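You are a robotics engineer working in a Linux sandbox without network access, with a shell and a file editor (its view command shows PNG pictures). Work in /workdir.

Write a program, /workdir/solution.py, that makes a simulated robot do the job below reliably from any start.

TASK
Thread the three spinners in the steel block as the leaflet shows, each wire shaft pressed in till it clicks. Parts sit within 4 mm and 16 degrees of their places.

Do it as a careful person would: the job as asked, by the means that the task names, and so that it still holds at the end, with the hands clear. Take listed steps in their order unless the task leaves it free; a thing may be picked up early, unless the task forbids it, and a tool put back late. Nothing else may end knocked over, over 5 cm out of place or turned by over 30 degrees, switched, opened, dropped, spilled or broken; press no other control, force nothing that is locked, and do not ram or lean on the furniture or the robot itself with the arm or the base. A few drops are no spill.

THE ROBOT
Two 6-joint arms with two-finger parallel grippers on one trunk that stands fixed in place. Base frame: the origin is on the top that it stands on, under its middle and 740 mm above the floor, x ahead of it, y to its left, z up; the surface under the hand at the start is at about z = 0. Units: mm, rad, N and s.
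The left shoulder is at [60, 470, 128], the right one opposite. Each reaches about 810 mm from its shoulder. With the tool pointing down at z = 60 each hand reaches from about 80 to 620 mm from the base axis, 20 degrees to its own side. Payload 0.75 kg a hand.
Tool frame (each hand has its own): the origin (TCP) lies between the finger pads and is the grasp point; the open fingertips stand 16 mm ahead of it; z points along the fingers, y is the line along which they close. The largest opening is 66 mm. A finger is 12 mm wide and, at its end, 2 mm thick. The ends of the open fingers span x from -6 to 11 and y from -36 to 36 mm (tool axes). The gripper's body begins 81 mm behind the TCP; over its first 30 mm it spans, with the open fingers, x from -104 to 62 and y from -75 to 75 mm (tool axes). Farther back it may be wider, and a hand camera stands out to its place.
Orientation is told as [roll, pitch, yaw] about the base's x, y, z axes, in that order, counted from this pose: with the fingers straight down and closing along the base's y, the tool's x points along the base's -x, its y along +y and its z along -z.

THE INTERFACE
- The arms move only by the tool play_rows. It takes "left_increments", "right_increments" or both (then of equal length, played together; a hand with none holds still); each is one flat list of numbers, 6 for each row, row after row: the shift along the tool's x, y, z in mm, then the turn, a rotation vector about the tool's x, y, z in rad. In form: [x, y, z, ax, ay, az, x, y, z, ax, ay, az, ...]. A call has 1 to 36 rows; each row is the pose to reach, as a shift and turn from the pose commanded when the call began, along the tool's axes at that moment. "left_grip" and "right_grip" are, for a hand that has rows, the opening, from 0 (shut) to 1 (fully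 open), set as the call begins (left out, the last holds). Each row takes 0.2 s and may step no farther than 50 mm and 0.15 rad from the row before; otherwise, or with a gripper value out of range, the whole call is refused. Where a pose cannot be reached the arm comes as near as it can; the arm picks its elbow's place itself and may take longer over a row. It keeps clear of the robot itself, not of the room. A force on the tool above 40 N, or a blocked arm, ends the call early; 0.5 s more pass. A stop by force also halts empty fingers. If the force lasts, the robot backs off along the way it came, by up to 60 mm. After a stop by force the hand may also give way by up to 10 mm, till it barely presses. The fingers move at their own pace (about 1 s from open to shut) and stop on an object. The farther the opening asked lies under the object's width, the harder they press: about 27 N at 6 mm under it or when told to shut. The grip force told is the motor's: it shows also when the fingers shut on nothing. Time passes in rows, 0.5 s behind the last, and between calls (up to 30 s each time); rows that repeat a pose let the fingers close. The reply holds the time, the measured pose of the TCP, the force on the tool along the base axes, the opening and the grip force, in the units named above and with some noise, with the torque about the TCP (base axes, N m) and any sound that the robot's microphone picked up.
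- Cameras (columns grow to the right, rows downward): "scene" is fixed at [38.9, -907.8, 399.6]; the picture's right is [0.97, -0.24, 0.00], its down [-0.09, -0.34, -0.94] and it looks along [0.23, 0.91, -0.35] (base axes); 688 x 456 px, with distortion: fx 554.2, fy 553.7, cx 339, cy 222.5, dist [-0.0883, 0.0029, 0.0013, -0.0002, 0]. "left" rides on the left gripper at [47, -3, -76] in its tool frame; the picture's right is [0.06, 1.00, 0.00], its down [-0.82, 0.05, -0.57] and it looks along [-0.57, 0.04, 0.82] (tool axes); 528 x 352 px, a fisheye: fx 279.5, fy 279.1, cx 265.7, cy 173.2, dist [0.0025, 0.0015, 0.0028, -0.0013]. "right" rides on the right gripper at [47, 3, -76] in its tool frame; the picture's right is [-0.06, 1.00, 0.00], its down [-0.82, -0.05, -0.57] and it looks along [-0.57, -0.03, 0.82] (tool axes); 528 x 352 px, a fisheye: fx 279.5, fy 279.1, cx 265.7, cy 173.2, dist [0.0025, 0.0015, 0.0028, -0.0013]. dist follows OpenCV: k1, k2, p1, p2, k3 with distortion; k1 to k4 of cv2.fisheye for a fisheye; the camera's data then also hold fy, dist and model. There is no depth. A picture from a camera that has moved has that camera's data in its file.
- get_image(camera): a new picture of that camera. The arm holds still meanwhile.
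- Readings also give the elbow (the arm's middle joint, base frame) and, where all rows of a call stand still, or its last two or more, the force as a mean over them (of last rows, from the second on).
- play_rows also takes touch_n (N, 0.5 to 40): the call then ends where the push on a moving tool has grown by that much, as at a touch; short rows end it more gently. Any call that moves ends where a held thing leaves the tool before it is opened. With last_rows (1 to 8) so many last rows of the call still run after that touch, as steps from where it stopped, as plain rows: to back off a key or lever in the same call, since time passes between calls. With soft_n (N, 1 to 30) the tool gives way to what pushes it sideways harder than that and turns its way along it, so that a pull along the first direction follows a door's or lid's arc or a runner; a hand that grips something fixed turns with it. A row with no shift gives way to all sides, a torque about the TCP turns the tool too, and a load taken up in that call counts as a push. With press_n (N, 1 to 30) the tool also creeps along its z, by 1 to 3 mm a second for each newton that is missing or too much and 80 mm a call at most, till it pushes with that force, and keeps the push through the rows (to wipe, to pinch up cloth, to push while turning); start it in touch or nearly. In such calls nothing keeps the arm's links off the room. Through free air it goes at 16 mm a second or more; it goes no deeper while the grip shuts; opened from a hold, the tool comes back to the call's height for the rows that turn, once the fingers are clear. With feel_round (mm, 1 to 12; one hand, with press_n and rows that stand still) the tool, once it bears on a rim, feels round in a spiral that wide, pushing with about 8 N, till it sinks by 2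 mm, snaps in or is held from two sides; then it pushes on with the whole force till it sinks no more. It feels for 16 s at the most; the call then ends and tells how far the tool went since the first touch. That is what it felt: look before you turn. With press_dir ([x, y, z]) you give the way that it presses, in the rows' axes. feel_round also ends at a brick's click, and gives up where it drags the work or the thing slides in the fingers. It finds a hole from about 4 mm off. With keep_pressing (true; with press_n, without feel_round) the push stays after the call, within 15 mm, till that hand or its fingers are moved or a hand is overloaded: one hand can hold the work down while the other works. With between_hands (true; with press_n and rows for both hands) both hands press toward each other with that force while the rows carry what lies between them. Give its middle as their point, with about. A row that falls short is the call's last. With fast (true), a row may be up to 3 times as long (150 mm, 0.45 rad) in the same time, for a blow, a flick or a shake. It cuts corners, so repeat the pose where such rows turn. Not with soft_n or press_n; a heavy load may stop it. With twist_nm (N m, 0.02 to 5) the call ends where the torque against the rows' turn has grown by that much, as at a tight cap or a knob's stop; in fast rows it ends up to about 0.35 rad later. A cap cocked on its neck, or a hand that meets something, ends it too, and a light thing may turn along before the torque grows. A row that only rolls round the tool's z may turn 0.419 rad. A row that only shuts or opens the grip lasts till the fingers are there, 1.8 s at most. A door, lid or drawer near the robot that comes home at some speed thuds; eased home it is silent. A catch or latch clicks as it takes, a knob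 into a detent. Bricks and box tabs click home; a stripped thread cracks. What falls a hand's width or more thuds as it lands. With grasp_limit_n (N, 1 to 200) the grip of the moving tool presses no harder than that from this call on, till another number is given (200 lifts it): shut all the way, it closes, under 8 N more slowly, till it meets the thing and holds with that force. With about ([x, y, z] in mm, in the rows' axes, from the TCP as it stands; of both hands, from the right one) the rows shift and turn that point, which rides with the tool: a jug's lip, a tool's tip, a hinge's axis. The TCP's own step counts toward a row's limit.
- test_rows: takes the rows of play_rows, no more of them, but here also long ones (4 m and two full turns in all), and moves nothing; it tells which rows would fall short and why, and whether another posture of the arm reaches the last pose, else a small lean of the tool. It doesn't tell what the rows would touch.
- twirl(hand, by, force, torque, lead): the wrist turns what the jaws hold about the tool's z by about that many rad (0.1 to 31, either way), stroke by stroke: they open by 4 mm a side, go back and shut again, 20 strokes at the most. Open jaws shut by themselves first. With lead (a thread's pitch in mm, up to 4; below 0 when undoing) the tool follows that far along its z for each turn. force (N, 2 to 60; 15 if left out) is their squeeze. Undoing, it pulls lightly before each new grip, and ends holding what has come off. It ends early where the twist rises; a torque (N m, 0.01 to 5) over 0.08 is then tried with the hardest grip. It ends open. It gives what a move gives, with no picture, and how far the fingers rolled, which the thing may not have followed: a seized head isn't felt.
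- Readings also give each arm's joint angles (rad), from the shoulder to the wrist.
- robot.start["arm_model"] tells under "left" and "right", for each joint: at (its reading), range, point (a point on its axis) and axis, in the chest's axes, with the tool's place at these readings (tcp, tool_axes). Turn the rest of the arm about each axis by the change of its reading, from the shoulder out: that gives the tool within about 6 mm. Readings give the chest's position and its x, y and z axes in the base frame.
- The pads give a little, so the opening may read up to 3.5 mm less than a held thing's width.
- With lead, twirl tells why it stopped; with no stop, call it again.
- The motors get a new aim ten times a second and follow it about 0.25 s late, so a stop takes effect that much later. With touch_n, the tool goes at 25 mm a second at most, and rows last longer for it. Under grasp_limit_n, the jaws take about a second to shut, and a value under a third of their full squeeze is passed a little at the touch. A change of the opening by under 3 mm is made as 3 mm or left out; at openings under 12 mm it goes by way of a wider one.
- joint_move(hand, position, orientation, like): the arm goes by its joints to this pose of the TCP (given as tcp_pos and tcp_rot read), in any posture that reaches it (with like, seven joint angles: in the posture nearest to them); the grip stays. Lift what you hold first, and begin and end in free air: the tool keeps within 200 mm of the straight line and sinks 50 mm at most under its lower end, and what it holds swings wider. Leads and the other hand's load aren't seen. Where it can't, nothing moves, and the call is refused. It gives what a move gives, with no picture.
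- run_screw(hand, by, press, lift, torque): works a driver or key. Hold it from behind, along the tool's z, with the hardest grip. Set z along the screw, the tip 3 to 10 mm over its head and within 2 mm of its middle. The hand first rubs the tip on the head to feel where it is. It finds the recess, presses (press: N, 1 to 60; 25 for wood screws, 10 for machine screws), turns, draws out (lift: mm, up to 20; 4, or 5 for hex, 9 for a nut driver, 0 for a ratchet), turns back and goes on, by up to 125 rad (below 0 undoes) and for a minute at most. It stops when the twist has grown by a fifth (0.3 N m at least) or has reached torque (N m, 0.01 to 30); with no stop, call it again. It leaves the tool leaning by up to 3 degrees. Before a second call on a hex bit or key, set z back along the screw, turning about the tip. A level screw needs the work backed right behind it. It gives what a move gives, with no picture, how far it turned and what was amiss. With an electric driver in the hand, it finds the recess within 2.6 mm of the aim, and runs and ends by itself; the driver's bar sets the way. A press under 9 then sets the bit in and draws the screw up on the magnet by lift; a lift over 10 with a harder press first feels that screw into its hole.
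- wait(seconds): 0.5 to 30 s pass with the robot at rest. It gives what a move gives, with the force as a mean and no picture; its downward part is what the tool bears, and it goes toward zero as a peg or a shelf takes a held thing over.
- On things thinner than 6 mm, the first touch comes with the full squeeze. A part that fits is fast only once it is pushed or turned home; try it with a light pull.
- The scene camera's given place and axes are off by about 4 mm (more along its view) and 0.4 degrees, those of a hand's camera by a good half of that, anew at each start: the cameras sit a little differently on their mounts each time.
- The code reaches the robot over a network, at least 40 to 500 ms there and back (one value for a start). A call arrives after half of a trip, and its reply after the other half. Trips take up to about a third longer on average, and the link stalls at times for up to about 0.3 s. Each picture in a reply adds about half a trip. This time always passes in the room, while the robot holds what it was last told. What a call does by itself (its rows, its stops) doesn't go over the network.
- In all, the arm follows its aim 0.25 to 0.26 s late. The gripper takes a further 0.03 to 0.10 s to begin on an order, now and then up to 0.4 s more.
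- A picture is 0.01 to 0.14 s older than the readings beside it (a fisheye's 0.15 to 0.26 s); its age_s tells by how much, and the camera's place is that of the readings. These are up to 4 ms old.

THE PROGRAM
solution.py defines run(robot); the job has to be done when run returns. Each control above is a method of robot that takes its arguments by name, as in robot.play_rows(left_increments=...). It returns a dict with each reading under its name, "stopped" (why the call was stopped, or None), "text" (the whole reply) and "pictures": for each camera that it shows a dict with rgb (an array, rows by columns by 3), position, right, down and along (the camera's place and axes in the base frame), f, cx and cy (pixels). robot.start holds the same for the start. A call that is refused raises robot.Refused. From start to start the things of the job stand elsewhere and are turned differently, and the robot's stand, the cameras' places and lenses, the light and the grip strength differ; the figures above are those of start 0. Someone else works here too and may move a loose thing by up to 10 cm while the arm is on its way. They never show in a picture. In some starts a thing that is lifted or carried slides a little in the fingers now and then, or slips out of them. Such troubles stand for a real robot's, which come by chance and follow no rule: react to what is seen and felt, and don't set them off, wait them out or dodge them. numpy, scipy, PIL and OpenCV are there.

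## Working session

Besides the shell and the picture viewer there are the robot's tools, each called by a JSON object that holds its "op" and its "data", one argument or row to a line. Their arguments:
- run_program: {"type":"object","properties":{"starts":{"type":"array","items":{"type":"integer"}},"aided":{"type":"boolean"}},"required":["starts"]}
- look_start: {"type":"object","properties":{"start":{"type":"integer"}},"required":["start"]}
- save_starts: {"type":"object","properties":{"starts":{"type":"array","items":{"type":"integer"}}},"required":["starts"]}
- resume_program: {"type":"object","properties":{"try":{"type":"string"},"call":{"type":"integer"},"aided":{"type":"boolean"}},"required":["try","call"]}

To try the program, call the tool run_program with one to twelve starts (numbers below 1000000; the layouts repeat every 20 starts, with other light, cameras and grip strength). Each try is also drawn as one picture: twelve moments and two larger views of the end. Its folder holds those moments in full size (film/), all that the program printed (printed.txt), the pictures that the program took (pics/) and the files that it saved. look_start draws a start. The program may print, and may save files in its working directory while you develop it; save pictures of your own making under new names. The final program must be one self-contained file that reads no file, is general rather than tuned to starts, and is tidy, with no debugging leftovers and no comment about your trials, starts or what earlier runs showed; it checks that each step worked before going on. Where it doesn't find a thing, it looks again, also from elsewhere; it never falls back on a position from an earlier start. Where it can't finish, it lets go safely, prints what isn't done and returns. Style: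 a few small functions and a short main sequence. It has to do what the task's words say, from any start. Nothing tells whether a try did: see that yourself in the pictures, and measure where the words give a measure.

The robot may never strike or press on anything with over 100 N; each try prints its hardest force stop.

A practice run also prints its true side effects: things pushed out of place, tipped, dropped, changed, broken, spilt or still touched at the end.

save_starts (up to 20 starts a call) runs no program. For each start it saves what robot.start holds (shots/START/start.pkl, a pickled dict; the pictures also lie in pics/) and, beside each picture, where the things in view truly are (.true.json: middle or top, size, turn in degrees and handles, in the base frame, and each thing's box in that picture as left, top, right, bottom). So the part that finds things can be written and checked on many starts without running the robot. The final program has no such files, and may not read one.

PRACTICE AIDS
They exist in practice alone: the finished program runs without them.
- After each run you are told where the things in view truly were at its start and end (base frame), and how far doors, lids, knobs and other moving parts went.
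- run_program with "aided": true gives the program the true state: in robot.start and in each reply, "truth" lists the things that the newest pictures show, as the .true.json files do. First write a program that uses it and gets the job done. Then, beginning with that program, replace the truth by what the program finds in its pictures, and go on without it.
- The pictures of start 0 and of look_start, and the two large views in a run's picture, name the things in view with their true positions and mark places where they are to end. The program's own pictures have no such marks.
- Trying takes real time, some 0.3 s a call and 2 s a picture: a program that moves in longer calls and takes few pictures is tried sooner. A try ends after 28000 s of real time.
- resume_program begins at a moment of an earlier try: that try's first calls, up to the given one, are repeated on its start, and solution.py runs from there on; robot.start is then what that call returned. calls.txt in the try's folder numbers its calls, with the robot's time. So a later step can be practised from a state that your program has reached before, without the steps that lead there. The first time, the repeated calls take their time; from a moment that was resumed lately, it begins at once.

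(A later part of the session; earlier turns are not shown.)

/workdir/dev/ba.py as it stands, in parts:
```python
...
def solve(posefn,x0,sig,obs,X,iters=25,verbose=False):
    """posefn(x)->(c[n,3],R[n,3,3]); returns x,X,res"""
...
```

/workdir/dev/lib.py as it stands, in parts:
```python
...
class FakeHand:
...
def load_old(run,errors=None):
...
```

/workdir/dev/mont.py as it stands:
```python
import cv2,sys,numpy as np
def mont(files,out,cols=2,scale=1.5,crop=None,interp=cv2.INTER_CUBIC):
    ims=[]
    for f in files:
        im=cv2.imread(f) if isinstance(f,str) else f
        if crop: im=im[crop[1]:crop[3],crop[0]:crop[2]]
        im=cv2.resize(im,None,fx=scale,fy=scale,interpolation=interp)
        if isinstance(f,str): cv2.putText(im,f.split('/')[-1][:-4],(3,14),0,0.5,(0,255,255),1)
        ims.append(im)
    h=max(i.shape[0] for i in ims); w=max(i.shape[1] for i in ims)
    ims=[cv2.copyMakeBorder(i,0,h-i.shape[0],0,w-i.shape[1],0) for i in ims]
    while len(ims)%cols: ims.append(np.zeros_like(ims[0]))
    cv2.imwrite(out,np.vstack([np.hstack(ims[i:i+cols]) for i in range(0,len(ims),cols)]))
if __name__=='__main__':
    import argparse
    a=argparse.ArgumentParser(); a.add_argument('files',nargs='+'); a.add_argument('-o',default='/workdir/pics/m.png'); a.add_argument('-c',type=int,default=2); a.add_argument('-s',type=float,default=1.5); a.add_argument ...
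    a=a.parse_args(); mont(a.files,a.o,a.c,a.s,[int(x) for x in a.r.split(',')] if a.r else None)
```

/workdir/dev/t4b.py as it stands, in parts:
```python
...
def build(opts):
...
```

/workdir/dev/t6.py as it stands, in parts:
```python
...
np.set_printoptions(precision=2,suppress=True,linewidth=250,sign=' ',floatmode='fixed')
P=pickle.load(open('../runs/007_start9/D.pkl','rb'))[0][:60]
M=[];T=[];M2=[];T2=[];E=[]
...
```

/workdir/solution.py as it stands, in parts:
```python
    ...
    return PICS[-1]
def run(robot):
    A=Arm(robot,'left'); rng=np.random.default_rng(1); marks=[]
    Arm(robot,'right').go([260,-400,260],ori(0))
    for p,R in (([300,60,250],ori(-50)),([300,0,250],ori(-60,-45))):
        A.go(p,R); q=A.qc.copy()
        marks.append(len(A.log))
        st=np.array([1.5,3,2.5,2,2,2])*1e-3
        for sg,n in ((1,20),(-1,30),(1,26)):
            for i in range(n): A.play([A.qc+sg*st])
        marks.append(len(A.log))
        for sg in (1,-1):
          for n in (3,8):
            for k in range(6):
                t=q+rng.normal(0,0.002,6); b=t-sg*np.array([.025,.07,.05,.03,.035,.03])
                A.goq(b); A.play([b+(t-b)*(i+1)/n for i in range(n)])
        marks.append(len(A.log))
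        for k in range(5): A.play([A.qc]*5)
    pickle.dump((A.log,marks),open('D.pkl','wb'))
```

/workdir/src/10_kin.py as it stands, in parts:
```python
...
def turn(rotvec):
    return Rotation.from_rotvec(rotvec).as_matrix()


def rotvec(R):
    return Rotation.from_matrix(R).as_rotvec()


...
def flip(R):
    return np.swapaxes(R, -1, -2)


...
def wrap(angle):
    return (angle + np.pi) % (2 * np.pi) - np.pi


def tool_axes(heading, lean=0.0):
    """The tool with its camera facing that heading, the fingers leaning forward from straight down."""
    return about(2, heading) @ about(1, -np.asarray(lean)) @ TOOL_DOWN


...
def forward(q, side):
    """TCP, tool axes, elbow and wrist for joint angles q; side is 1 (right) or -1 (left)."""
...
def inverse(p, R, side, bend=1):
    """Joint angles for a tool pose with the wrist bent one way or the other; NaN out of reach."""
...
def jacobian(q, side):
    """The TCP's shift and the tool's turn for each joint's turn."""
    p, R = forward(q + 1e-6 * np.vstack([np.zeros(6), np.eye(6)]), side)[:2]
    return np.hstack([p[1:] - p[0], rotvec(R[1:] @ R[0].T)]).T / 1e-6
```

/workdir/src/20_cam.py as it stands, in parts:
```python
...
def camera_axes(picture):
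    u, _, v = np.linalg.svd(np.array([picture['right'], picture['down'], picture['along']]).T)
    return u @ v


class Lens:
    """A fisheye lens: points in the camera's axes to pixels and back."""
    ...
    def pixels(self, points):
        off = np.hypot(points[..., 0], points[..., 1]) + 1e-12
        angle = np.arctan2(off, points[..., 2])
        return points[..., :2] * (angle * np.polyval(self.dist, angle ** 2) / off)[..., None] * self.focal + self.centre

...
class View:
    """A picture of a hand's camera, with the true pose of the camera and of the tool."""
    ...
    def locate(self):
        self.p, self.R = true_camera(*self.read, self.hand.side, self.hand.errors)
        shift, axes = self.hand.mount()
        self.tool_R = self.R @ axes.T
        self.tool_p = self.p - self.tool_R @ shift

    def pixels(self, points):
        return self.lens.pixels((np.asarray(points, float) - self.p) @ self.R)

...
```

```bash
cd /workdir/dev; cat > t8.py <<'E'
from lib import *
def an(L,s,name):
    q=np.array([l['q0'] for l in L]); lag=np.array([l['qs'][-1] for l in L])-q
    tau=np.array([jacobian(l['q0'],s).T@np.r_[np.array(l['f'])/1000,l['m']] for l in L])
    mv=np.array([l['qs'][-1]-l['qb'] for l in L])
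    print(name,len(L))
    for j in range(6):
        A=np.c_[tau[:,j],np.ones(len(q))]; c=np.linalg.lstsq(A,lag[:,j]*1000,rcond=None)[0]
        up=mv[:,j]>0.055; dn=mv[:,j]<-0.055
        print('  j',j,'mrad/Nm %.1f sag %.1f resid %.1f'%(*c,np.std(A@c-lag[:,j]*1000)),'| up lag %.1f+-%.1f tau %.2f+-%.2f'%(1000*lag[up,j].mean(),1000*lag[up,j].std(),tau[up,j].mean(),tau[up,j].std()),'dn lag %.1f+-%.1f tau %.2f+-%.2f'%(1000*lag[dn,j].mean(),1000*lag[dn,j].std(),tau[dn,j].mean(),tau[dn,j].std())) if up.any() and dn.any() else print('  j',j,'mrad/Nm %.1f sag %.1f resid %.1f'%(*c,np.std(A@c-lag[:,j]*1000)))
L,m=pickle.load(open('../runs/010_start9/D.pkl','rb')); an(L[m[0]:m[2]],-1,'p1'); an(L[m[3]:],-1,'p2')
for s in (1,9):
    P,A,B=pickle.load(open(f'../runs/007_start{s}/D.pkl','rb')); an(A,-1,f'{s}L'); an(B,1,f'{s}R')
E
python3 t8.py
```

```text
p1 124
  j 0 mrad/Nm -6.3 sag -1.1 resid 2.2
  j 1 mrad/Nm -5.7 sag -9.0 resid 12.4 | up lag 10.3+-2.9 tau -2.29+-0.61 dn lag -31.1+-3.1 tau 2.99+-1.11
  j 2 mrad/Nm -0.7 sag 4.8 resid 5.7 | up lag 9.1+-0.0 tau -2.36+-0.00 dn lag -17.7+-0.0 tau 2.43+-0.00
  j 3 mrad/Nm -9.1 sag 3.3 resid 2.5
  j 4 mrad/Nm -0.6 sag -3.0 resid 4.6
  j 5 mrad/Nm -55.4 sag 0.9 resid 4.0
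p2 129
  j 0 mrad/Nm -4.1 sag -1.4 resid 2.8
  j 1 mrad/Nm -5.6 sag -2.0 resid 5.6 | up lag 14.3+-1.7 tau -2.47+-0.47 dn lag -22.5+-1.7 tau 3.80+-0.45
  j 2 mrad/Nm -2.3 sag -2.5 resid 3.9
  j 3 mrad/Nm -6.8 sag 6.4 resid 4.3
  j 4 mrad/Nm -3.3 sag -2.9 resid 3.3
  j 5 mrad/Nm -39.9 sag -1.9 resid 5.0
1L 86
  j 0 mrad/Nm -0.7 sag 3.0 resid 6.0 | up lag 5.7+-5.1 tau -0.16+-0.78 dn lag 0.2+-5.8 tau 0.22+-0.76
  j 1 mrad/Nm -0.5 sag -1.9 resid 17.3 | up lag 13.9+-5.4 tau 0.50+-1.26 dn lag -19.1+-6.0 tau 0.61+-1.18
  j 2 mrad/Nm -1.9 sag 0.2 resid 7.5 | up lag 8.3+-6.3 tau -3.50+-1.21 dn lag -7.7+-7.7 tau 3.79+-1.33
  j 3 mrad/Nm -3.7 sag -1.8 resid 6.9 | up lag 2.8+-5.9 tau -0.16+-0.35 dn lag -5.9+-5.3 tau 0.06+-0.36
  j 4 mrad/Nm -0.2 sag -1.0 resid 6.8 | up lag 3.2+-5.1 tau 0.17+-2.48 dn lag -6.0+-4.6 tau 0.05+-2.67
  j 5 mrad/Nm -46.1 sag 4.2 resid 6.6 | up lag 8.7+-5.3 tau -0.03+-0.04 dn lag 0.4+-5.7 tau 0.02+-0.03
1R 86
  j 0 mrad/Nm -1.3 sag 0.4 resid 5.1 | up lag 2.8+-4.0 tau -0.02+-0.69 dn lag -1.9+-5.2 tau 0.14+-0.65
  j 1 mrad/Nm -2.9 sag -3.5 resid 14.2 | up lag 8.8+-5.7 tau 0.03+-1.72 dn lag -17.6+-7.2 tau 0.77+-1.29
  j 2 mrad/Nm -2.2 sag 4.3 resid 8.7 | up lag 13.5+-5.6 tau -3.31+-1.23 dn lag -5.9+-8.9 tau 3.80+-1.45
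  j 3 mrad/Nm -4.8 sag 1.0 resid 5.4 | up lag 4.7+-4.6 tau -0.10+-0.43 dn lag -2.7+-4.3 tau 0.19+-0.33
  j 4 mrad/Nm -0.6 sag -2.1 resid 6.4 | up lag 2.3+-5.4 tau -0.41+-2.21 dn lag -6.6+-4.4 tau 0.48+-2.21
  j 5 mrad/Nm -36.5 sag 1.1 resid 7.3 | up lag 5.8+-5.3 tau -0.03+-0.04 dn lag -3.9+-6.1 tau 0.03+-0.04
9L 86
  j 0 mrad/Nm -0.6 sag 2.3 resid 4.9 | up lag 5.1+-4.0 tau -0.14+-0.78 dn lag -0.8+-3.9 tau 0.27+-0.88
  j 1 mrad/Nm 0.9 sag -4.3 resid 16.2 | up lag 11.7+-4.9 tau 0.70+-1.50 dn lag -19.7+-5.1 tau 0.47+-1.36
  j 2 mrad/Nm -1.9 sag 1.0 resid 6.1 | up lag 9.7+-3.0 tau -3.91+-1.20 dn lag -8.1+-7.1 tau 4.39+-1.37
  j 3 mrad/Nm -2.6 sag -1.6 resid 6.6 | up lag 2.5+-5.4 tau -0.17+-0.42 dn lag -5.3+-5.5 tau 0.03+-0.41
  j 4 mrad/Nm -0.3 sag -1.3 resid 6.1 | up lag 3.4+-3.4 tau 0.38+-2.79 dn lag -6.5+-4.2 tau 0.02+-2.83
  j 5 mrad/Nm -65.2 sag 2.5 resid 5.7 | up lag 7.1+-5.0 tau -0.03+-0.03 dn lag -2.1+-4.0 tau 0.03+-0.03
9R 86
  j 0 mrad/Nm -0.7 sag 3.0 resid 5.1 | up lag 5.8+-4.5 tau -0.11+-0.80 dn lag 0.4+-4.5 tau 0.14+-0.69
  j 1 mrad/Nm -4.8 sag 1.5 resid 14.4 | up lag 14.2+-5.0 tau 0.05+-1.40 dn lag -15.1+-6.1 tau 0.82+-1.07
  j 2 mrad/Nm -1.8 sag -0.8 resid 6.7 | up lag 6.4+-3.2 tau -2.84+-1.25 dn lag -8.9+-5.6 tau 3.07+-1.44
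  j 3 mrad/Nm -6.0 sag -3.5 resid 5.0 | up lag -0.2+-4.2 tau -0.10+-0.35 dn lag -6.8+-4.6 tau 0.13+-0.31
  j 4 mrad/Nm -1.1 sag 0.9 resid 6.7 | up lag 6.7+-4.8 tau -0.27+-2.19 dn lag -5.1+-3.1 tau 0.47+-2.08
  j 5 mrad/Nm -32.9 sag 3.1 resid 6.5 | up lag 7.0+-5.3 tau -0.03+-0.03 dn lag -0.8+-5.5 tau 0.02+-0.03
```

```bash
cd /workdir/dev; cat > t9.py <<'E'
from lib import *
cal=pickle.load(open('cal.pkl','rb'))
V,H=load_old('../runs/007_start9',cal[9][0]); V=[v for v in V if v.tag=='far']
for h in H.values():
    G=np.array([cv2.cvtColor(v.rgb,cv2.COLOR_RGB2GRAY) for v in V if v.hand is h]); h.m=ndimage.binary_dilation(np.percentile(G,80,axis=0)<65,iterations=4)
res=0.8; xs=np.arange(640,-40,-res); ys=np.arange(560,-560,-res)
G=np.stack(np.broadcast_arrays(xs[:,None],ys[None,:],12.),-1); S=[]
for v in V:
    u=v.pixels(G).astype(np.float32); im=cv2.remap(v.rgb,u[...,0],u[...,1],cv2.INTER_LINEAR).astype(np.float16)
    ok=cv2.remap((~v.hand.m).astype(np.uint8),u[...,0],u[...,1],cv2.INTER_NEAREST)>0
    im[~ok]=np.nan; S.append(im)
out=np.zeros(G.shape,np.uint8)
import warnings; warnings.simplefilter('ignore')
for i in range(0,len(xs),50): out[i:i+50]=np.nan_to_num(np.nanmedian(np.array([s[i:i+50] for s in S],np.float32),0))
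out=out[...,::-1].copy()
for x in range(0,640,100): cv2.line(out,(0,int((640-x)/res)),(15,int((640-x)/res)),(0,255,255)); cv2.putText(out,str(x),(16,int((640-x)/res)+4),0,0.4,(0,255,255))
for y in range(-500,560,100): cv2.line(out,(int((560-y)/res),0),(int((560-y)/res),15),(0,255,255)); cv2.putText(out,str(y),(int((560-y)/res)-10,28),0,0.4,(0,255,255))
cv2.imwrite('../pics/m1.png',out)
for s in (1,9):
    X=cal[s][1]; X=X[(X[:,2]>30)&(X[:,0]>420)&(abs(X[:,1])<250)]
    for it in range(8):
        A=np.c_[X[:,1],X[:,2],np.ones(len(X))]; c=np.linalg.lstsq(A,X[:,0],rcond=None)[0]; r=abs(A@c-X[:,0]); X=X[r<max(1.5,3*np.median(r))]
    print(s,len(X),c,np.median(r),X.min(0),X.max(0))
E
python3 t9.py
```

```text
1 333 [ -0.     0.56 510.83] 0.61009288339676 [ 527.03 -247.85   31.05] [ 658.06  117.14  263.39]
9 403 [   0.03    0.58  506.38] 0.3792006776593553 [ 518.14 -186.41   30.  ] [ 657.    224.68  256.94]
```

View /workdir/pics/m1.png

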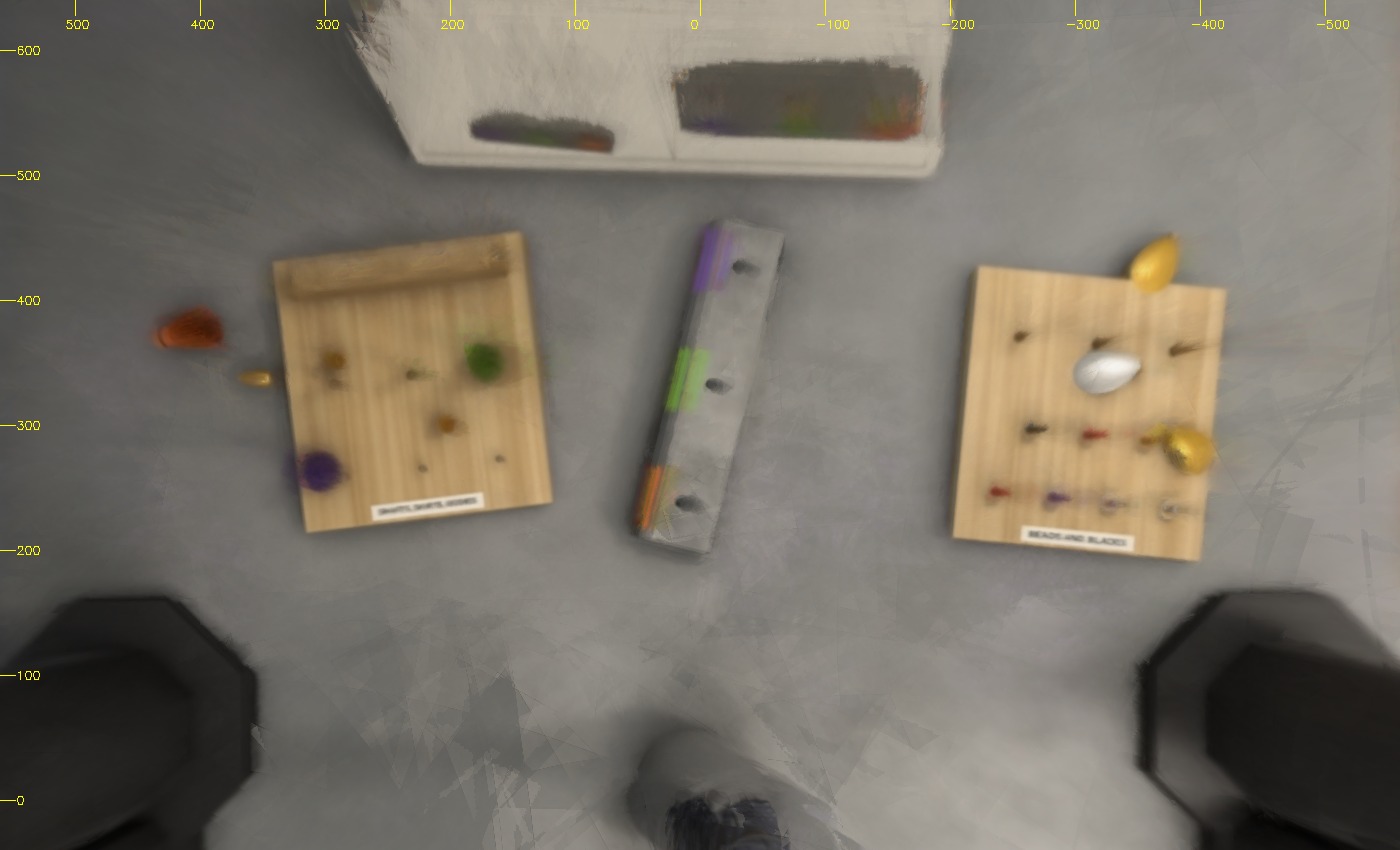

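```bash
cd /workdir
cat > src/30_hand.py <<'E'
# ---------------------------------------------------------------- one arm with its gripper and camera

FULL_OPENING = 66.0


class Stopped(Exception):
    """A move ended early or went astray."""


class Hand:
    """Works in true joint angles (reading plus offset) and commands ahead of the joints' friction."""

    def __init__(self, robot, name):
        self.robot, self.name, self.side = robot, name, 1 if name == 'right' else -1
        self.lens = Lens(robot.start['pictures'][name])
        self.errors, self.mounts = np.zeros(12), []
        self.lag = np.array([[-3.0, -36.0, -14.0, -4.0, -5.0, -4.0], [3.0, -2.0, 3.0, 4.0, 5.0, 4.0]]) * 1e-3
        self.read(robot.start)
        self.aim = self.q.copy()

    def read(self, reply):
        """Takes in a reply; the joint readings are sharpened by the finer readings of the tool."""
        self.reply, self.opening = reply, reply[self.name + '_opening']
        q = np.delete(reply[self.name + '_joint angles'], 2)
        self.read_p = np.array(reply[self.name + '_tcp_pos'], float)
        self.read_R = Rotation.from_euler('xyz', reply[self.name + '_tcp_rot']).as_matrix() @ TOOL_DOWN
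        p, R = forward(q, self.side)[:2]
        weight = np.array([8.0] * 3 + [1000.0] * 3)
        J = jacobian(q, self.side) * weight[:, None]
        gap = np.r_[self.read_p - p, rotvec(self.read_R @ R.T)] * weight
        self.q = q + np.linalg.solve(J.T @ J + 1e6 * np.eye(6), J.T @ gap)

    @property
    def joints(self):
        return self.q + self.errors[:6]

    @property
    def pose(self):
        return forward(self.joints, self.side)[:2]

    def mount(self):
        """The camera's true place and axes in the tool's frame."""
        mean = np.median(self.mounts, 0)
        axes = turn(mean[3:])
        return mean[:3] + axes @ self.errors[6:9], axes @ turn(self.errors[9:])

    def look(self):
        picture = self.robot.get_image(camera=self.name)['pictures'][self.name]
        self.mounts.append(np.r_[(picture['position'] - self.read_p) @ self.read_R,
                                 rotvec(self.read_R.T @ camera_axes(picture))])
        return View(self, picture)

    def sync(self):
        """Makes the commanded pose known again. The hand has to be in free air."""
        self.aim = self.q + self.lag.mean(0)
        p, R = forward(self.aim, self.side)[:2]
        angles = Rotation.from_matrix(R @ TOOL_DOWN).as_euler('xyz')
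        self.read(self.robot.joint_move(hand=self.name, position=p.tolist(), orientation=angles.tolist(),
                                        like=np.insert(self.aim, 2, 0).tolist()))

    def send(self, aims, **options):
        """Plays these commanded joint angles as rows, with more rows where a step is too long."""
        aims = np.vstack([self.aim, aims])
        p, R = forward(aims, self.side)[:2]
        size = np.maximum(np.linalg.norm(np.diff(p, axis=0), axis=1) / 44,
                          np.linalg.norm(rotvec(R[1:] @ flip(R[:-1])), axis=1) / 0.135)
        aims = np.vstack([np.linspace(a, b, int(n) + 2)[1:] for a, b, n in zip(aims, aims[1:], size)])
        for part in np.array_split(aims, -(-len(aims) // 36)):
            p0, R0 = forward(self.aim, self.side)[:2]
            p, R = forward(part, self.side)[:2]
            rows = np.hstack([(p - p0) @ R0, rotvec(R0.T @ R)])
            self.read(self.robot.play_rows(**{self.name + '_increments': rows.ravel().tolist()}, **options))
            self.aim = part[-1]
            if self.reply['stopped']:
                self.aim = self.q + self.lag.mean(0)
                raise Stopped(self.reply['stopped'])

    def follow(self, path, learn=True, **options):
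        """Moves through these true joint angles, a row each, and learns the friction from where it ends."""
        at, aim, way, aims = self.q, self.aim, np.zeros(6), []
        for q in np.asarray(path) - self.errors[:6]:
            moves = abs(q - at) > 8e-4
            way = np.where(moves, np.sign(q - at), way)
            at = np.where(moves, q, at)
            aim = np.where(moves, q + np.where(way > 0, self.lag[1], self.lag[0]), aim)
            aims.append(aim)
        first = np.asarray(path)[min(2, len(path) - 1)] - self.joints
        taken_up = self.q + self.lag.mean(0) + 0.4 * np.sign(first) * np.diff(self.lag, axis=0)[0]
        start = self.q
        self.send([np.where(abs(first) > 8e-4, taken_up, self.aim)] + aims, **options)
        if learn:
            self.learn_lag(way, at - start)

    def learn_lag(self, way, travel):
        surprise = np.clip(self.aim - self.q - np.where(way > 0, self.lag[1], self.lag[0]), -0.012, 0.012)
        gain = np.where(way == 0, 0, np.where(abs(travel) > 0.008, 0.6, 0.25))
        self.lag += gain * surprise * np.array([np.where(way < 0, 1, 0.4), np.where(way > 0, 1, 0.4)])

    def reach(self, p, R):
        """True joint angles for a tool pose, in the arm's present posture."""
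        q = inverse(p, R, self.side, np.sign(self.joints[4]))
        q[..., [3, 5]] = self.joints[[3, 5]] + wrap(q[..., [3, 5]] - self.joints[[3, 5]])
        return q

    def swing(self, goal, step=36.0):
        """Goes straight in joint space, easing in and out."""
        p, R = forward(np.linspace(self.joints, goal, 9), self.side)[:2]
        rows = 8 * max(np.linalg.norm(np.diff(p, axis=0), axis=1).max() / step,
                       np.linalg.norm(rotvec(R[1:] @ flip(R[:-1])), axis=1).max() / 0.13)
        share = np.r_[0.5, np.ones(int(rows)), 0.5].cumsum()
        self.follow(self.joints + (share / share[-1])[:, None] * (goal - self.joints))

    def line(self, p, R=None, step=12.0, **options):
        """Takes the TCP straight to a pose, step mm a row."""
        p0, R0 = self.pose
        spin = np.zeros(3) if R is None else rotvec(R @ R0.T)
        rows = int(max(np.linalg.norm(p - p0) / step, np.linalg.norm(spin) / 0.08)) + 1
        share = np.arange(1, rows + 1)[:, None] / rows
        path = self.reach(p0 + share * (p - p0), turn(share * spin) @ R0)
        if not (np.all(path > JOINT_LOW) and np.all(path < JOINT_HIGH)):
            raise Stopped('out of reach')
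        self.follow(path, **options)

    def settle(self, p, R, within=0.7, tries=6):
        """Corrects the pose till the TCP is that near."""
        for _ in range(tries):
            if np.linalg.norm(self.pose[0] - p) < within:
                return True
            self.line(p, R)
        return False

    def grip(self, opening, rows=1, **options):
        rest = self.q + self.lag.mean(0) + 0.5 * (self.aim - self.q - self.lag.mean(0))
        self.send([rest] * rows, **{self.name + '_grip': float(np.clip(opening / FULL_OPENING, 0, 1))}, **options)


E
cat > build.sh <<'E'
#!/bin/bash
# ./build.sh [devmain.py]  -> solution.py
cd /workdir
if [ -n "$1" ]; then cat src/[0-8]*.py dev/devhook.py "$1" > solution.py; else cat src/[0-9]*.py > solution.py; fi
python3 -m py_compile solution.py && wc -l solution.py
E
chmod +x build.sh
cat > dev/devhook.py <<'E'
import pickle, time
np.set_printoptions(precision=2, suppress=True, linewidth=200)
SHOTS = []
def keep(v, tag):
    SHOTS.append(dict(tag=tag, side=v.hand.side, rgb=v.rgb, read=v.read, opening=v.opening, p=v.p, R=v.R, tool_p=v.tool_p, tool_R=v.tool_R))
    return v
def dump(hands, **more):
    pickle.dump(dict(shots=SHOTS, errors={h.side: h.errors for h in hands}, mounts={h.side: h.mounts for h in hands}, **more), open('D.pkl', 'wb'))
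E
cat >> dev/lib.py <<'E'
PIC0=dict(f=279.5,fy=279.1,cx=265.7,cy=173.2,dist=[0.0025,0.0015,0.0028,-0.0013])
def load(run,relocate=True):
    D=pickle.load(open(f'/workdir/runs/{run}/D.pkl','rb')); H={}; V=[]
    for s in D['errors']: H[s]=FakeHand(s,PIC0); H[s].errors=D['errors'][s]; H[s].mounts=D['mounts'][s]
    for d in D['shots']:
        v=View.__new__(View); v.__dict__.update(d); v.hand=H[d['side']]; v.lens=v.hand.lens
        if relocate: v.locate()
        V.append(v)
    return V,H,D
E
python3 - <<'E'
import pickle,numpy as np
cal=pickle.load(open('/workdir/dev/cal.pkl','rb'))
open('/workdir/dev/m1.py','w').write('CAL='+repr(np.round(cal[9][0],6).tolist())+'''
def run(robot):
    L,R=Hand(robot,'left'),Hand(robot,'right'); rad=np.radians
    L.errors,R.errors=np.array(CAL)
    for h in (L,R):
        h.sync(); h.swing(inverse(np.array([260,-380.*h.side,270]),tool_axes(0),h.side)); print(h.lag*1000)
    def view(h,X,head,lean,at,tag,n=1):
        Rt=tool_axes(rad(head),rad(lean)); p=np.array(X,float)-Rt@np.array(at,float)
        hi=p.copy(); hi[2]=max(hi[2],250); q=inverse(hi,Rt,h.side)
        if not np.all((q>JOINT_LOW)&(q<JOINT_HIGH)) or not np.isfinite(inverse(p,Rt,h.side)).all(): print('unreachable',tag); return
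        h.swing(q); h.line(p,Rt,step=25); e=[h.pose[0]-p]
        for k in range(n): h.line(p,Rt); e.append(h.pose[0]-p)
        print(tag,*e); keep(h.look(),tag); h.line(hi,Rt,step=30)
    try:
        for head,lean in((0,-20),(0,15),(-90,0),(60,0)):
            view(L,[378,410,12],head,lean,[-15,0,42],'skirt',3)
        view(L,[378,410,12],90,25,[-15,0,85],'skirt')
        view(L,[342,354,7],-90,-20,[-15,0,62],'weight',3)
        view(L,[342,354,7],-90,15,[-15,0,62],'weight',3)
        view(L,[342,354,7],0,0,[-15,0,62],'weight',3)
        view(L,[303,200,38],0,-25,[-15,0,45],'weight_up',3)
        view(L,[266,299,60],0,-25,[-5,0,25],'skirt_up',3)
        view(L,[266,299,60],0,30,[-5,0,45],'skirt_up')
        view(L,[331,-10,22],-60,-25,[-5,0,25],'hole',3)
        view(L,[331,-10,22],-60,10,[-5,0,25],'hole',3)
        view(L,[424,235,120],0,45,[-25,0,45],'wire')
        view(L,[424,235,160],5,45,[0,0,20],'wire')
        view(L,[424,235,70],5,45,[-15,0,30],'wire')
        view(L,[424,235,120],-40,40,[-25,0,75],'wire')
        L.swing(inverse(np.array([260,380.,270]),tool_axes(0),-1))
        view(R,[241,-284,32],0,-25,[-5,0,22],'bead',3)
        view(R,[241,-284,32],0,35,[-5,0,30],'bead',3)
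        for head,lean in((0,-20),(90,0),(-60,0),(150,0),(60,25),(-30,25)):
            view(R,[435,-372,10],head,lean,[-25,0,72],'blade60')
        for head,lean in((0,-20),(90,0),(-90,0),(150,0),(45,35),(-30,25)):
            view(R,[281,-387,17],head,lean,[-25,0,70],'blade45')
        Rt=tool_axes(rad(75),rad(55)); R.swing(inverse(np.array([290,-190.,270]),Rt,1))
        for head in (0,-45,-90,-135,-170,45):
            L.swing(inverse(np.array([320,60.,210]),tool_axes(rad(head)),-1)); keep(L.look(),'self'); keep(R.look(),'gripper')
        L.swing(inverse(np.array([320,-20.,260]),tool_axes(rad(-90)),-1))
        for op in (66,40,25,14,7,0):
            L.grip(op,6); keep(L.look(),'self'); keep(R.look(),'gripper'); print(op,L.opening)
        for h in (L,R): print(h.lag*1000)
    finally: dump((L,R))
''')
E
./build.sh dev/m1.py
```

```text
457 solution.py
```

{"op": "run_program", "data": {
  "starts": [9]
}}

```text
start 9: the program crashed; ended at 67 s after 40 calls; force stops 1, the hardest at 40 N; side effects: ws shaft1 is still touched; picture: runs/011_start9/film.png
truly, at the start (base frame, mm): steel threading block middle [331.0, -10.0, 11.0], turned 166.0 degrees; spinner skirt middle [266.0, 299.0, 36.0], turned -100.0 degrees; brass bullet weight middle [303.0, 200.0, 25.0], turned 59.0 degrees; spinner bead middle [232.0, -376.0, 26.0], turned -96.0 degrees; spinner bead middle [241.0, -284.0, 26.0], turned -96.0 degrees; spinner blade middle [340.0, -329.0, 17.0], turned 2.0 degrees; spinner bead middle [290.0, -312.0, 26.0], turned -96.0 degrees; spinner skirt middle [350.0, 166.0, 41.0], turned -83.0 degrees; brass bullet weight middle [342.0, 354.0, 7.0], turned 177.0 degrees; spinner bead middle [286.0, -358.0, 26.0], turned -96.0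 degrees; spinner blade middle [430.0, -370.0, 9.0], turned 58.0 degrees; spinner bead middle [246.0, -238.0, 26.0], turned -96.0 degrees; spinner skirt middle [378.0, 410.0, 12.0], turned -26.0 degrees; brass bullet weight middle [354.0, 287.0, 25.0], turned 12.0 degrees; spinner bead middle [295.0, -267.0, 26.0], turned -96.0 degrees; spinner blade middle [281.0, -387.0, 17.0], turned 143.0 degrees
truly, at the end (base frame, mm): steel threading block middle [331.0, -10.0, 11.0], turned 166.0 degrees; spinner skirt middle [266.0, 299.0, 36.0], turned -100.0 degrees; brass bullet weight middle [303.0, 200.0, 25.0], turned 59.0 degrees; spinner bead middle [232.0, -376.0, 26.0], turned -96.0 degrees; spinner bead middle [241.0, -284.0, 26.0], turned -96.0 degrees; spinner blade middle [340.0, -329.0, 17.0], turned 2.0 degrees; spinner bead middle [290.0, -312.0, 26.0], turned -96.0 degrees; spinner skirt middle [350.0, 166.0, 41.0], turned -83.0 degrees; brass bullet weight middle [342.0, 354.0, 7.0], turned 177.0 degrees; spinner bead middle [286.0, -358.0, 26.0], turned -96.0 degrees; spinner blade middle [430.0, -370.0, 9.0], turned 58.0 degrees; spinner bead middle [246.0, -238.0, 26.0], turned -96.0 degrees; spinner skirt middle [378.0, 410.0, 12.0], turned -26.0 degrees; brass bullet weight middle [354.0, 287.0, 25.0], turned 12.0 degrees; spinner bead middle [295.0, -267.0, 26.0], turned -96.0 degrees; spinner blade middle [281.0, -387.0, 17.0], turned 143.0 degrees
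[[ -7.44 -28.8  -13.61  -3.36  -5.1   -6.3 ]
 [  1.23   0.88   3.99   5.61   4.96   3.08]]
[[ -4.87 -29.77 -13.22  -2.26  -4.97  -2.64]
 [  2.25   0.49   4.94   4.7    5.07   4.54]]
skirt [0.16 0.88 0.06] [-1.42  0.13 -1.42] [ 1.08 -0.43  1.1 ] [-0.04 -0.68 -0.56]
skirt [-1.01 -1.77  1.51] [2.98 0.88 0.78] [-1.31  0.28 -0.24] [ 1.56 -0.6   1.08]
skirt [0.56 0.75 0.41] [-1.18 -0.14 -1.04] [2.75 0.12 0.26] [-1.8  -0.16 -1.71]
skirt [ 1.19 -1.27  2.86] [ 1.03 -0.39 -0.02] [-0.11  0.05 -0.01] [ 0.    0.37 -0.47]
skirt [ 7.21 -2.2  12.98] [ 6.54 -1.93 12.76]
Traceback (most recent call last):
  File "solution.py", line 431, in run
    view(L,[342,354,7],-90,-20,[-15,0,62],'weight',3)
    ~~~~^^^^^^^^^^^^^^^^^^^^^^^^^^^^^^^^^^^^^^^^^^^^^
  File "solution.py", line 425, in view
    for k in range(n): h.line(p,Rt); e.append(h.pose[0]-p)
                       ~~~~~~^^^^^^
  File "solution.py", line 293, in line
    self.follow(path, **options)
    ~~~~~~~~~~~^^^^^^^^^^^^^^^^^
  File "solution.py", line 261, in follow
    self.send([np.where(abs(first) > 8e-4, taken_up, self.aim)] + aims, **options)
    ~~~~~~~~~^^^^^^^^^^^^^^^^^^^^^^^^^^^^^^^^^^^^^^^^^^^^^^^^^^^^^^^^^^^^^^^^^^^^^
  File "solution.py", line 247, in send
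    raise Stopped(self.reply['stopped'])
<run_path>.Stopped: stopped in row 3 (left hand): the force on the tool passed its limit at 40 N (the readings are from after the stop); the commanded pose is now the measured one
```

```bash
cd /workdir && ls -la . src dev runs | head -120 && cat build.sh
```

```text
.:
total 72
drwxr-xr-x  9 agent agent  4096 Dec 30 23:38 .
drwxr-xr-x 22 root  root   4096 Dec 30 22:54 ..
drwxr-xr-x  2 agent agent  4096 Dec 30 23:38 __pycache__
-rwxr-xr-x  1 agent agent   236 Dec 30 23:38 build.sh
drwxr-xr-x  2 agent agent  4096 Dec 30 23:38 dev
drwxr-xr-x  2 agent agent  4096 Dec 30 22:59 pics
drwxr-xr-x 15 agent agent  4096 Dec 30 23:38 runs
drwxr-xr-x 30 agent agent  4096 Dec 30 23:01 shots
-rw-r--r--  1 agent agent 21607 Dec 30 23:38 solution.py
drwxr-xr-x  2 agent agent  4096 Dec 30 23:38 src
drwxr-xr-x  3 agent agent  4096 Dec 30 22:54 start0
-rw-r--r--  1 agent agent   614 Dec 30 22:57 tab.py

dev:
total 148
drwxr-xr-x 2 agent agent  4096 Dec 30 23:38 .
drwxr-xr-x 9 agent agent  4096 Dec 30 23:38 ..
-rw-r--r-- 1 agent agent  1861 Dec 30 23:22 ba.py
-rw-r--r-- 1 agent agent  1704 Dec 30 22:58 base0.py
-rw-r--r-- 1 agent agent  3696 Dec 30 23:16 base1.py
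-rw-r--r-- 1 agent agent 57794 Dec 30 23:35 cal.pkl
-rw-r--r-- 1 agent agent   662 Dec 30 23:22 cam.py
-rw-r--r-- 1 agent agent   439 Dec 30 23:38 devhook.py
-rw-r--r-- 1 agent agent  1252 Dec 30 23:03 kin.py
-rw-r--r-- 1 agent agent  2452 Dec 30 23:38 lib.py
-rw-r--r-- 1 agent agent  2849 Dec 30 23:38 m1.py
-rw-r--r-- 1 agent agent  1103 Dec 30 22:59 mont.py
-rw-r--r-- 1 agent agent  2565 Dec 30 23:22 sfm_match.py
-rw-r--r-- 1 agent agent   848 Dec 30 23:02 t1.py
-rw-r--r-- 1 agent agent   494 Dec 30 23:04 t2.py
-rw-r--r-- 1 agent agent   885 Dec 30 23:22 t3.py
-rw-r--r-- 1 agent agent  3146 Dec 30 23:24 t4.py
-rw-r--r-- 1 agent agent  3520 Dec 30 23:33 t4b.py
-rw-r--r-- 1 agent agent   680 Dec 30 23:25 t5.py
-rw-r--r-- 1 agent agent  1003 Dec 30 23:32 t6.py
-rw-r--r-- 1 agent agent  1000 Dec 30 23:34 t7.py
-rw-r--r-- 1 agent agent  1082 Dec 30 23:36 t8.py
-rw-r--r-- 1 agent agent  1572 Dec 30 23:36 t9.py

runs:
total 60
drwxr-xr-x 15 agent agent 4096 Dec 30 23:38 .
drwxr-xr-x  9 agent agent 4096 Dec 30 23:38 ..
drwxr-xr-x  3 agent agent 4096 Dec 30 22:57 002_start1
drwxr-xr-x  4 agent agent 4096 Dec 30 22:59 003_start0
drwxr-xr-x  4 agent agent 4096 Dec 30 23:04 005_start1
drwxr-xr-x  4 agent agent 4096 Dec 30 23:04 005_start2
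drwxr-xr-x  4 agent agent 4096 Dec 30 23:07 006_start1
drwxr-xr-x  4 agent agent 4096 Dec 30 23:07 006_start12
drwxr-xr-x  4 agent agent 4096 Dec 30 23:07 006_start9
drwxr-xr-x  4 agent agent 4096 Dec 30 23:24 007_start1
drwxr-xr-x  4 agent agent 4096 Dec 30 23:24 007_start9
drwxr-xr-x  4 agent agent 4096 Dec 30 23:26 008_start9
drwxr-xr-x  4 agent agent 4096 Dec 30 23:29 009_start9
drwxr-xr-x  4 agent agent 4096 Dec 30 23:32 010_start9
drwxr-xr-x  4 agent agent 4096 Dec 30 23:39 011_start9

src:
total 32
drwxr-xr-x 2 agent agent 4096 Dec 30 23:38 .
drwxr-xr-x 9 agent agent 4096 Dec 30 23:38 ..
-rw-r--r-- 1 agent agent 3393 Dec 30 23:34 10_kin.py
-rw-r--r-- 1 agent agent 2872 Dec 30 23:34 20_cam.py
-rw-r--r-- 1 agent agent 6681 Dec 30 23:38 30_hand.py
-rw-r--r-- 1 agent agent 5373 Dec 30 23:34 40_calib.py
#!/bin/bash
# ./build.sh [devmain.py]  -> solution.py
cd /workdir
if [ -n "$1" ]; then cat src/[0-8]*.py dev/devhook.py "$1" > solution.py; else cat src/[0-9]*.py > solution.py; fi
python3 -m py_compile solution.py && wc -l solution.py
```

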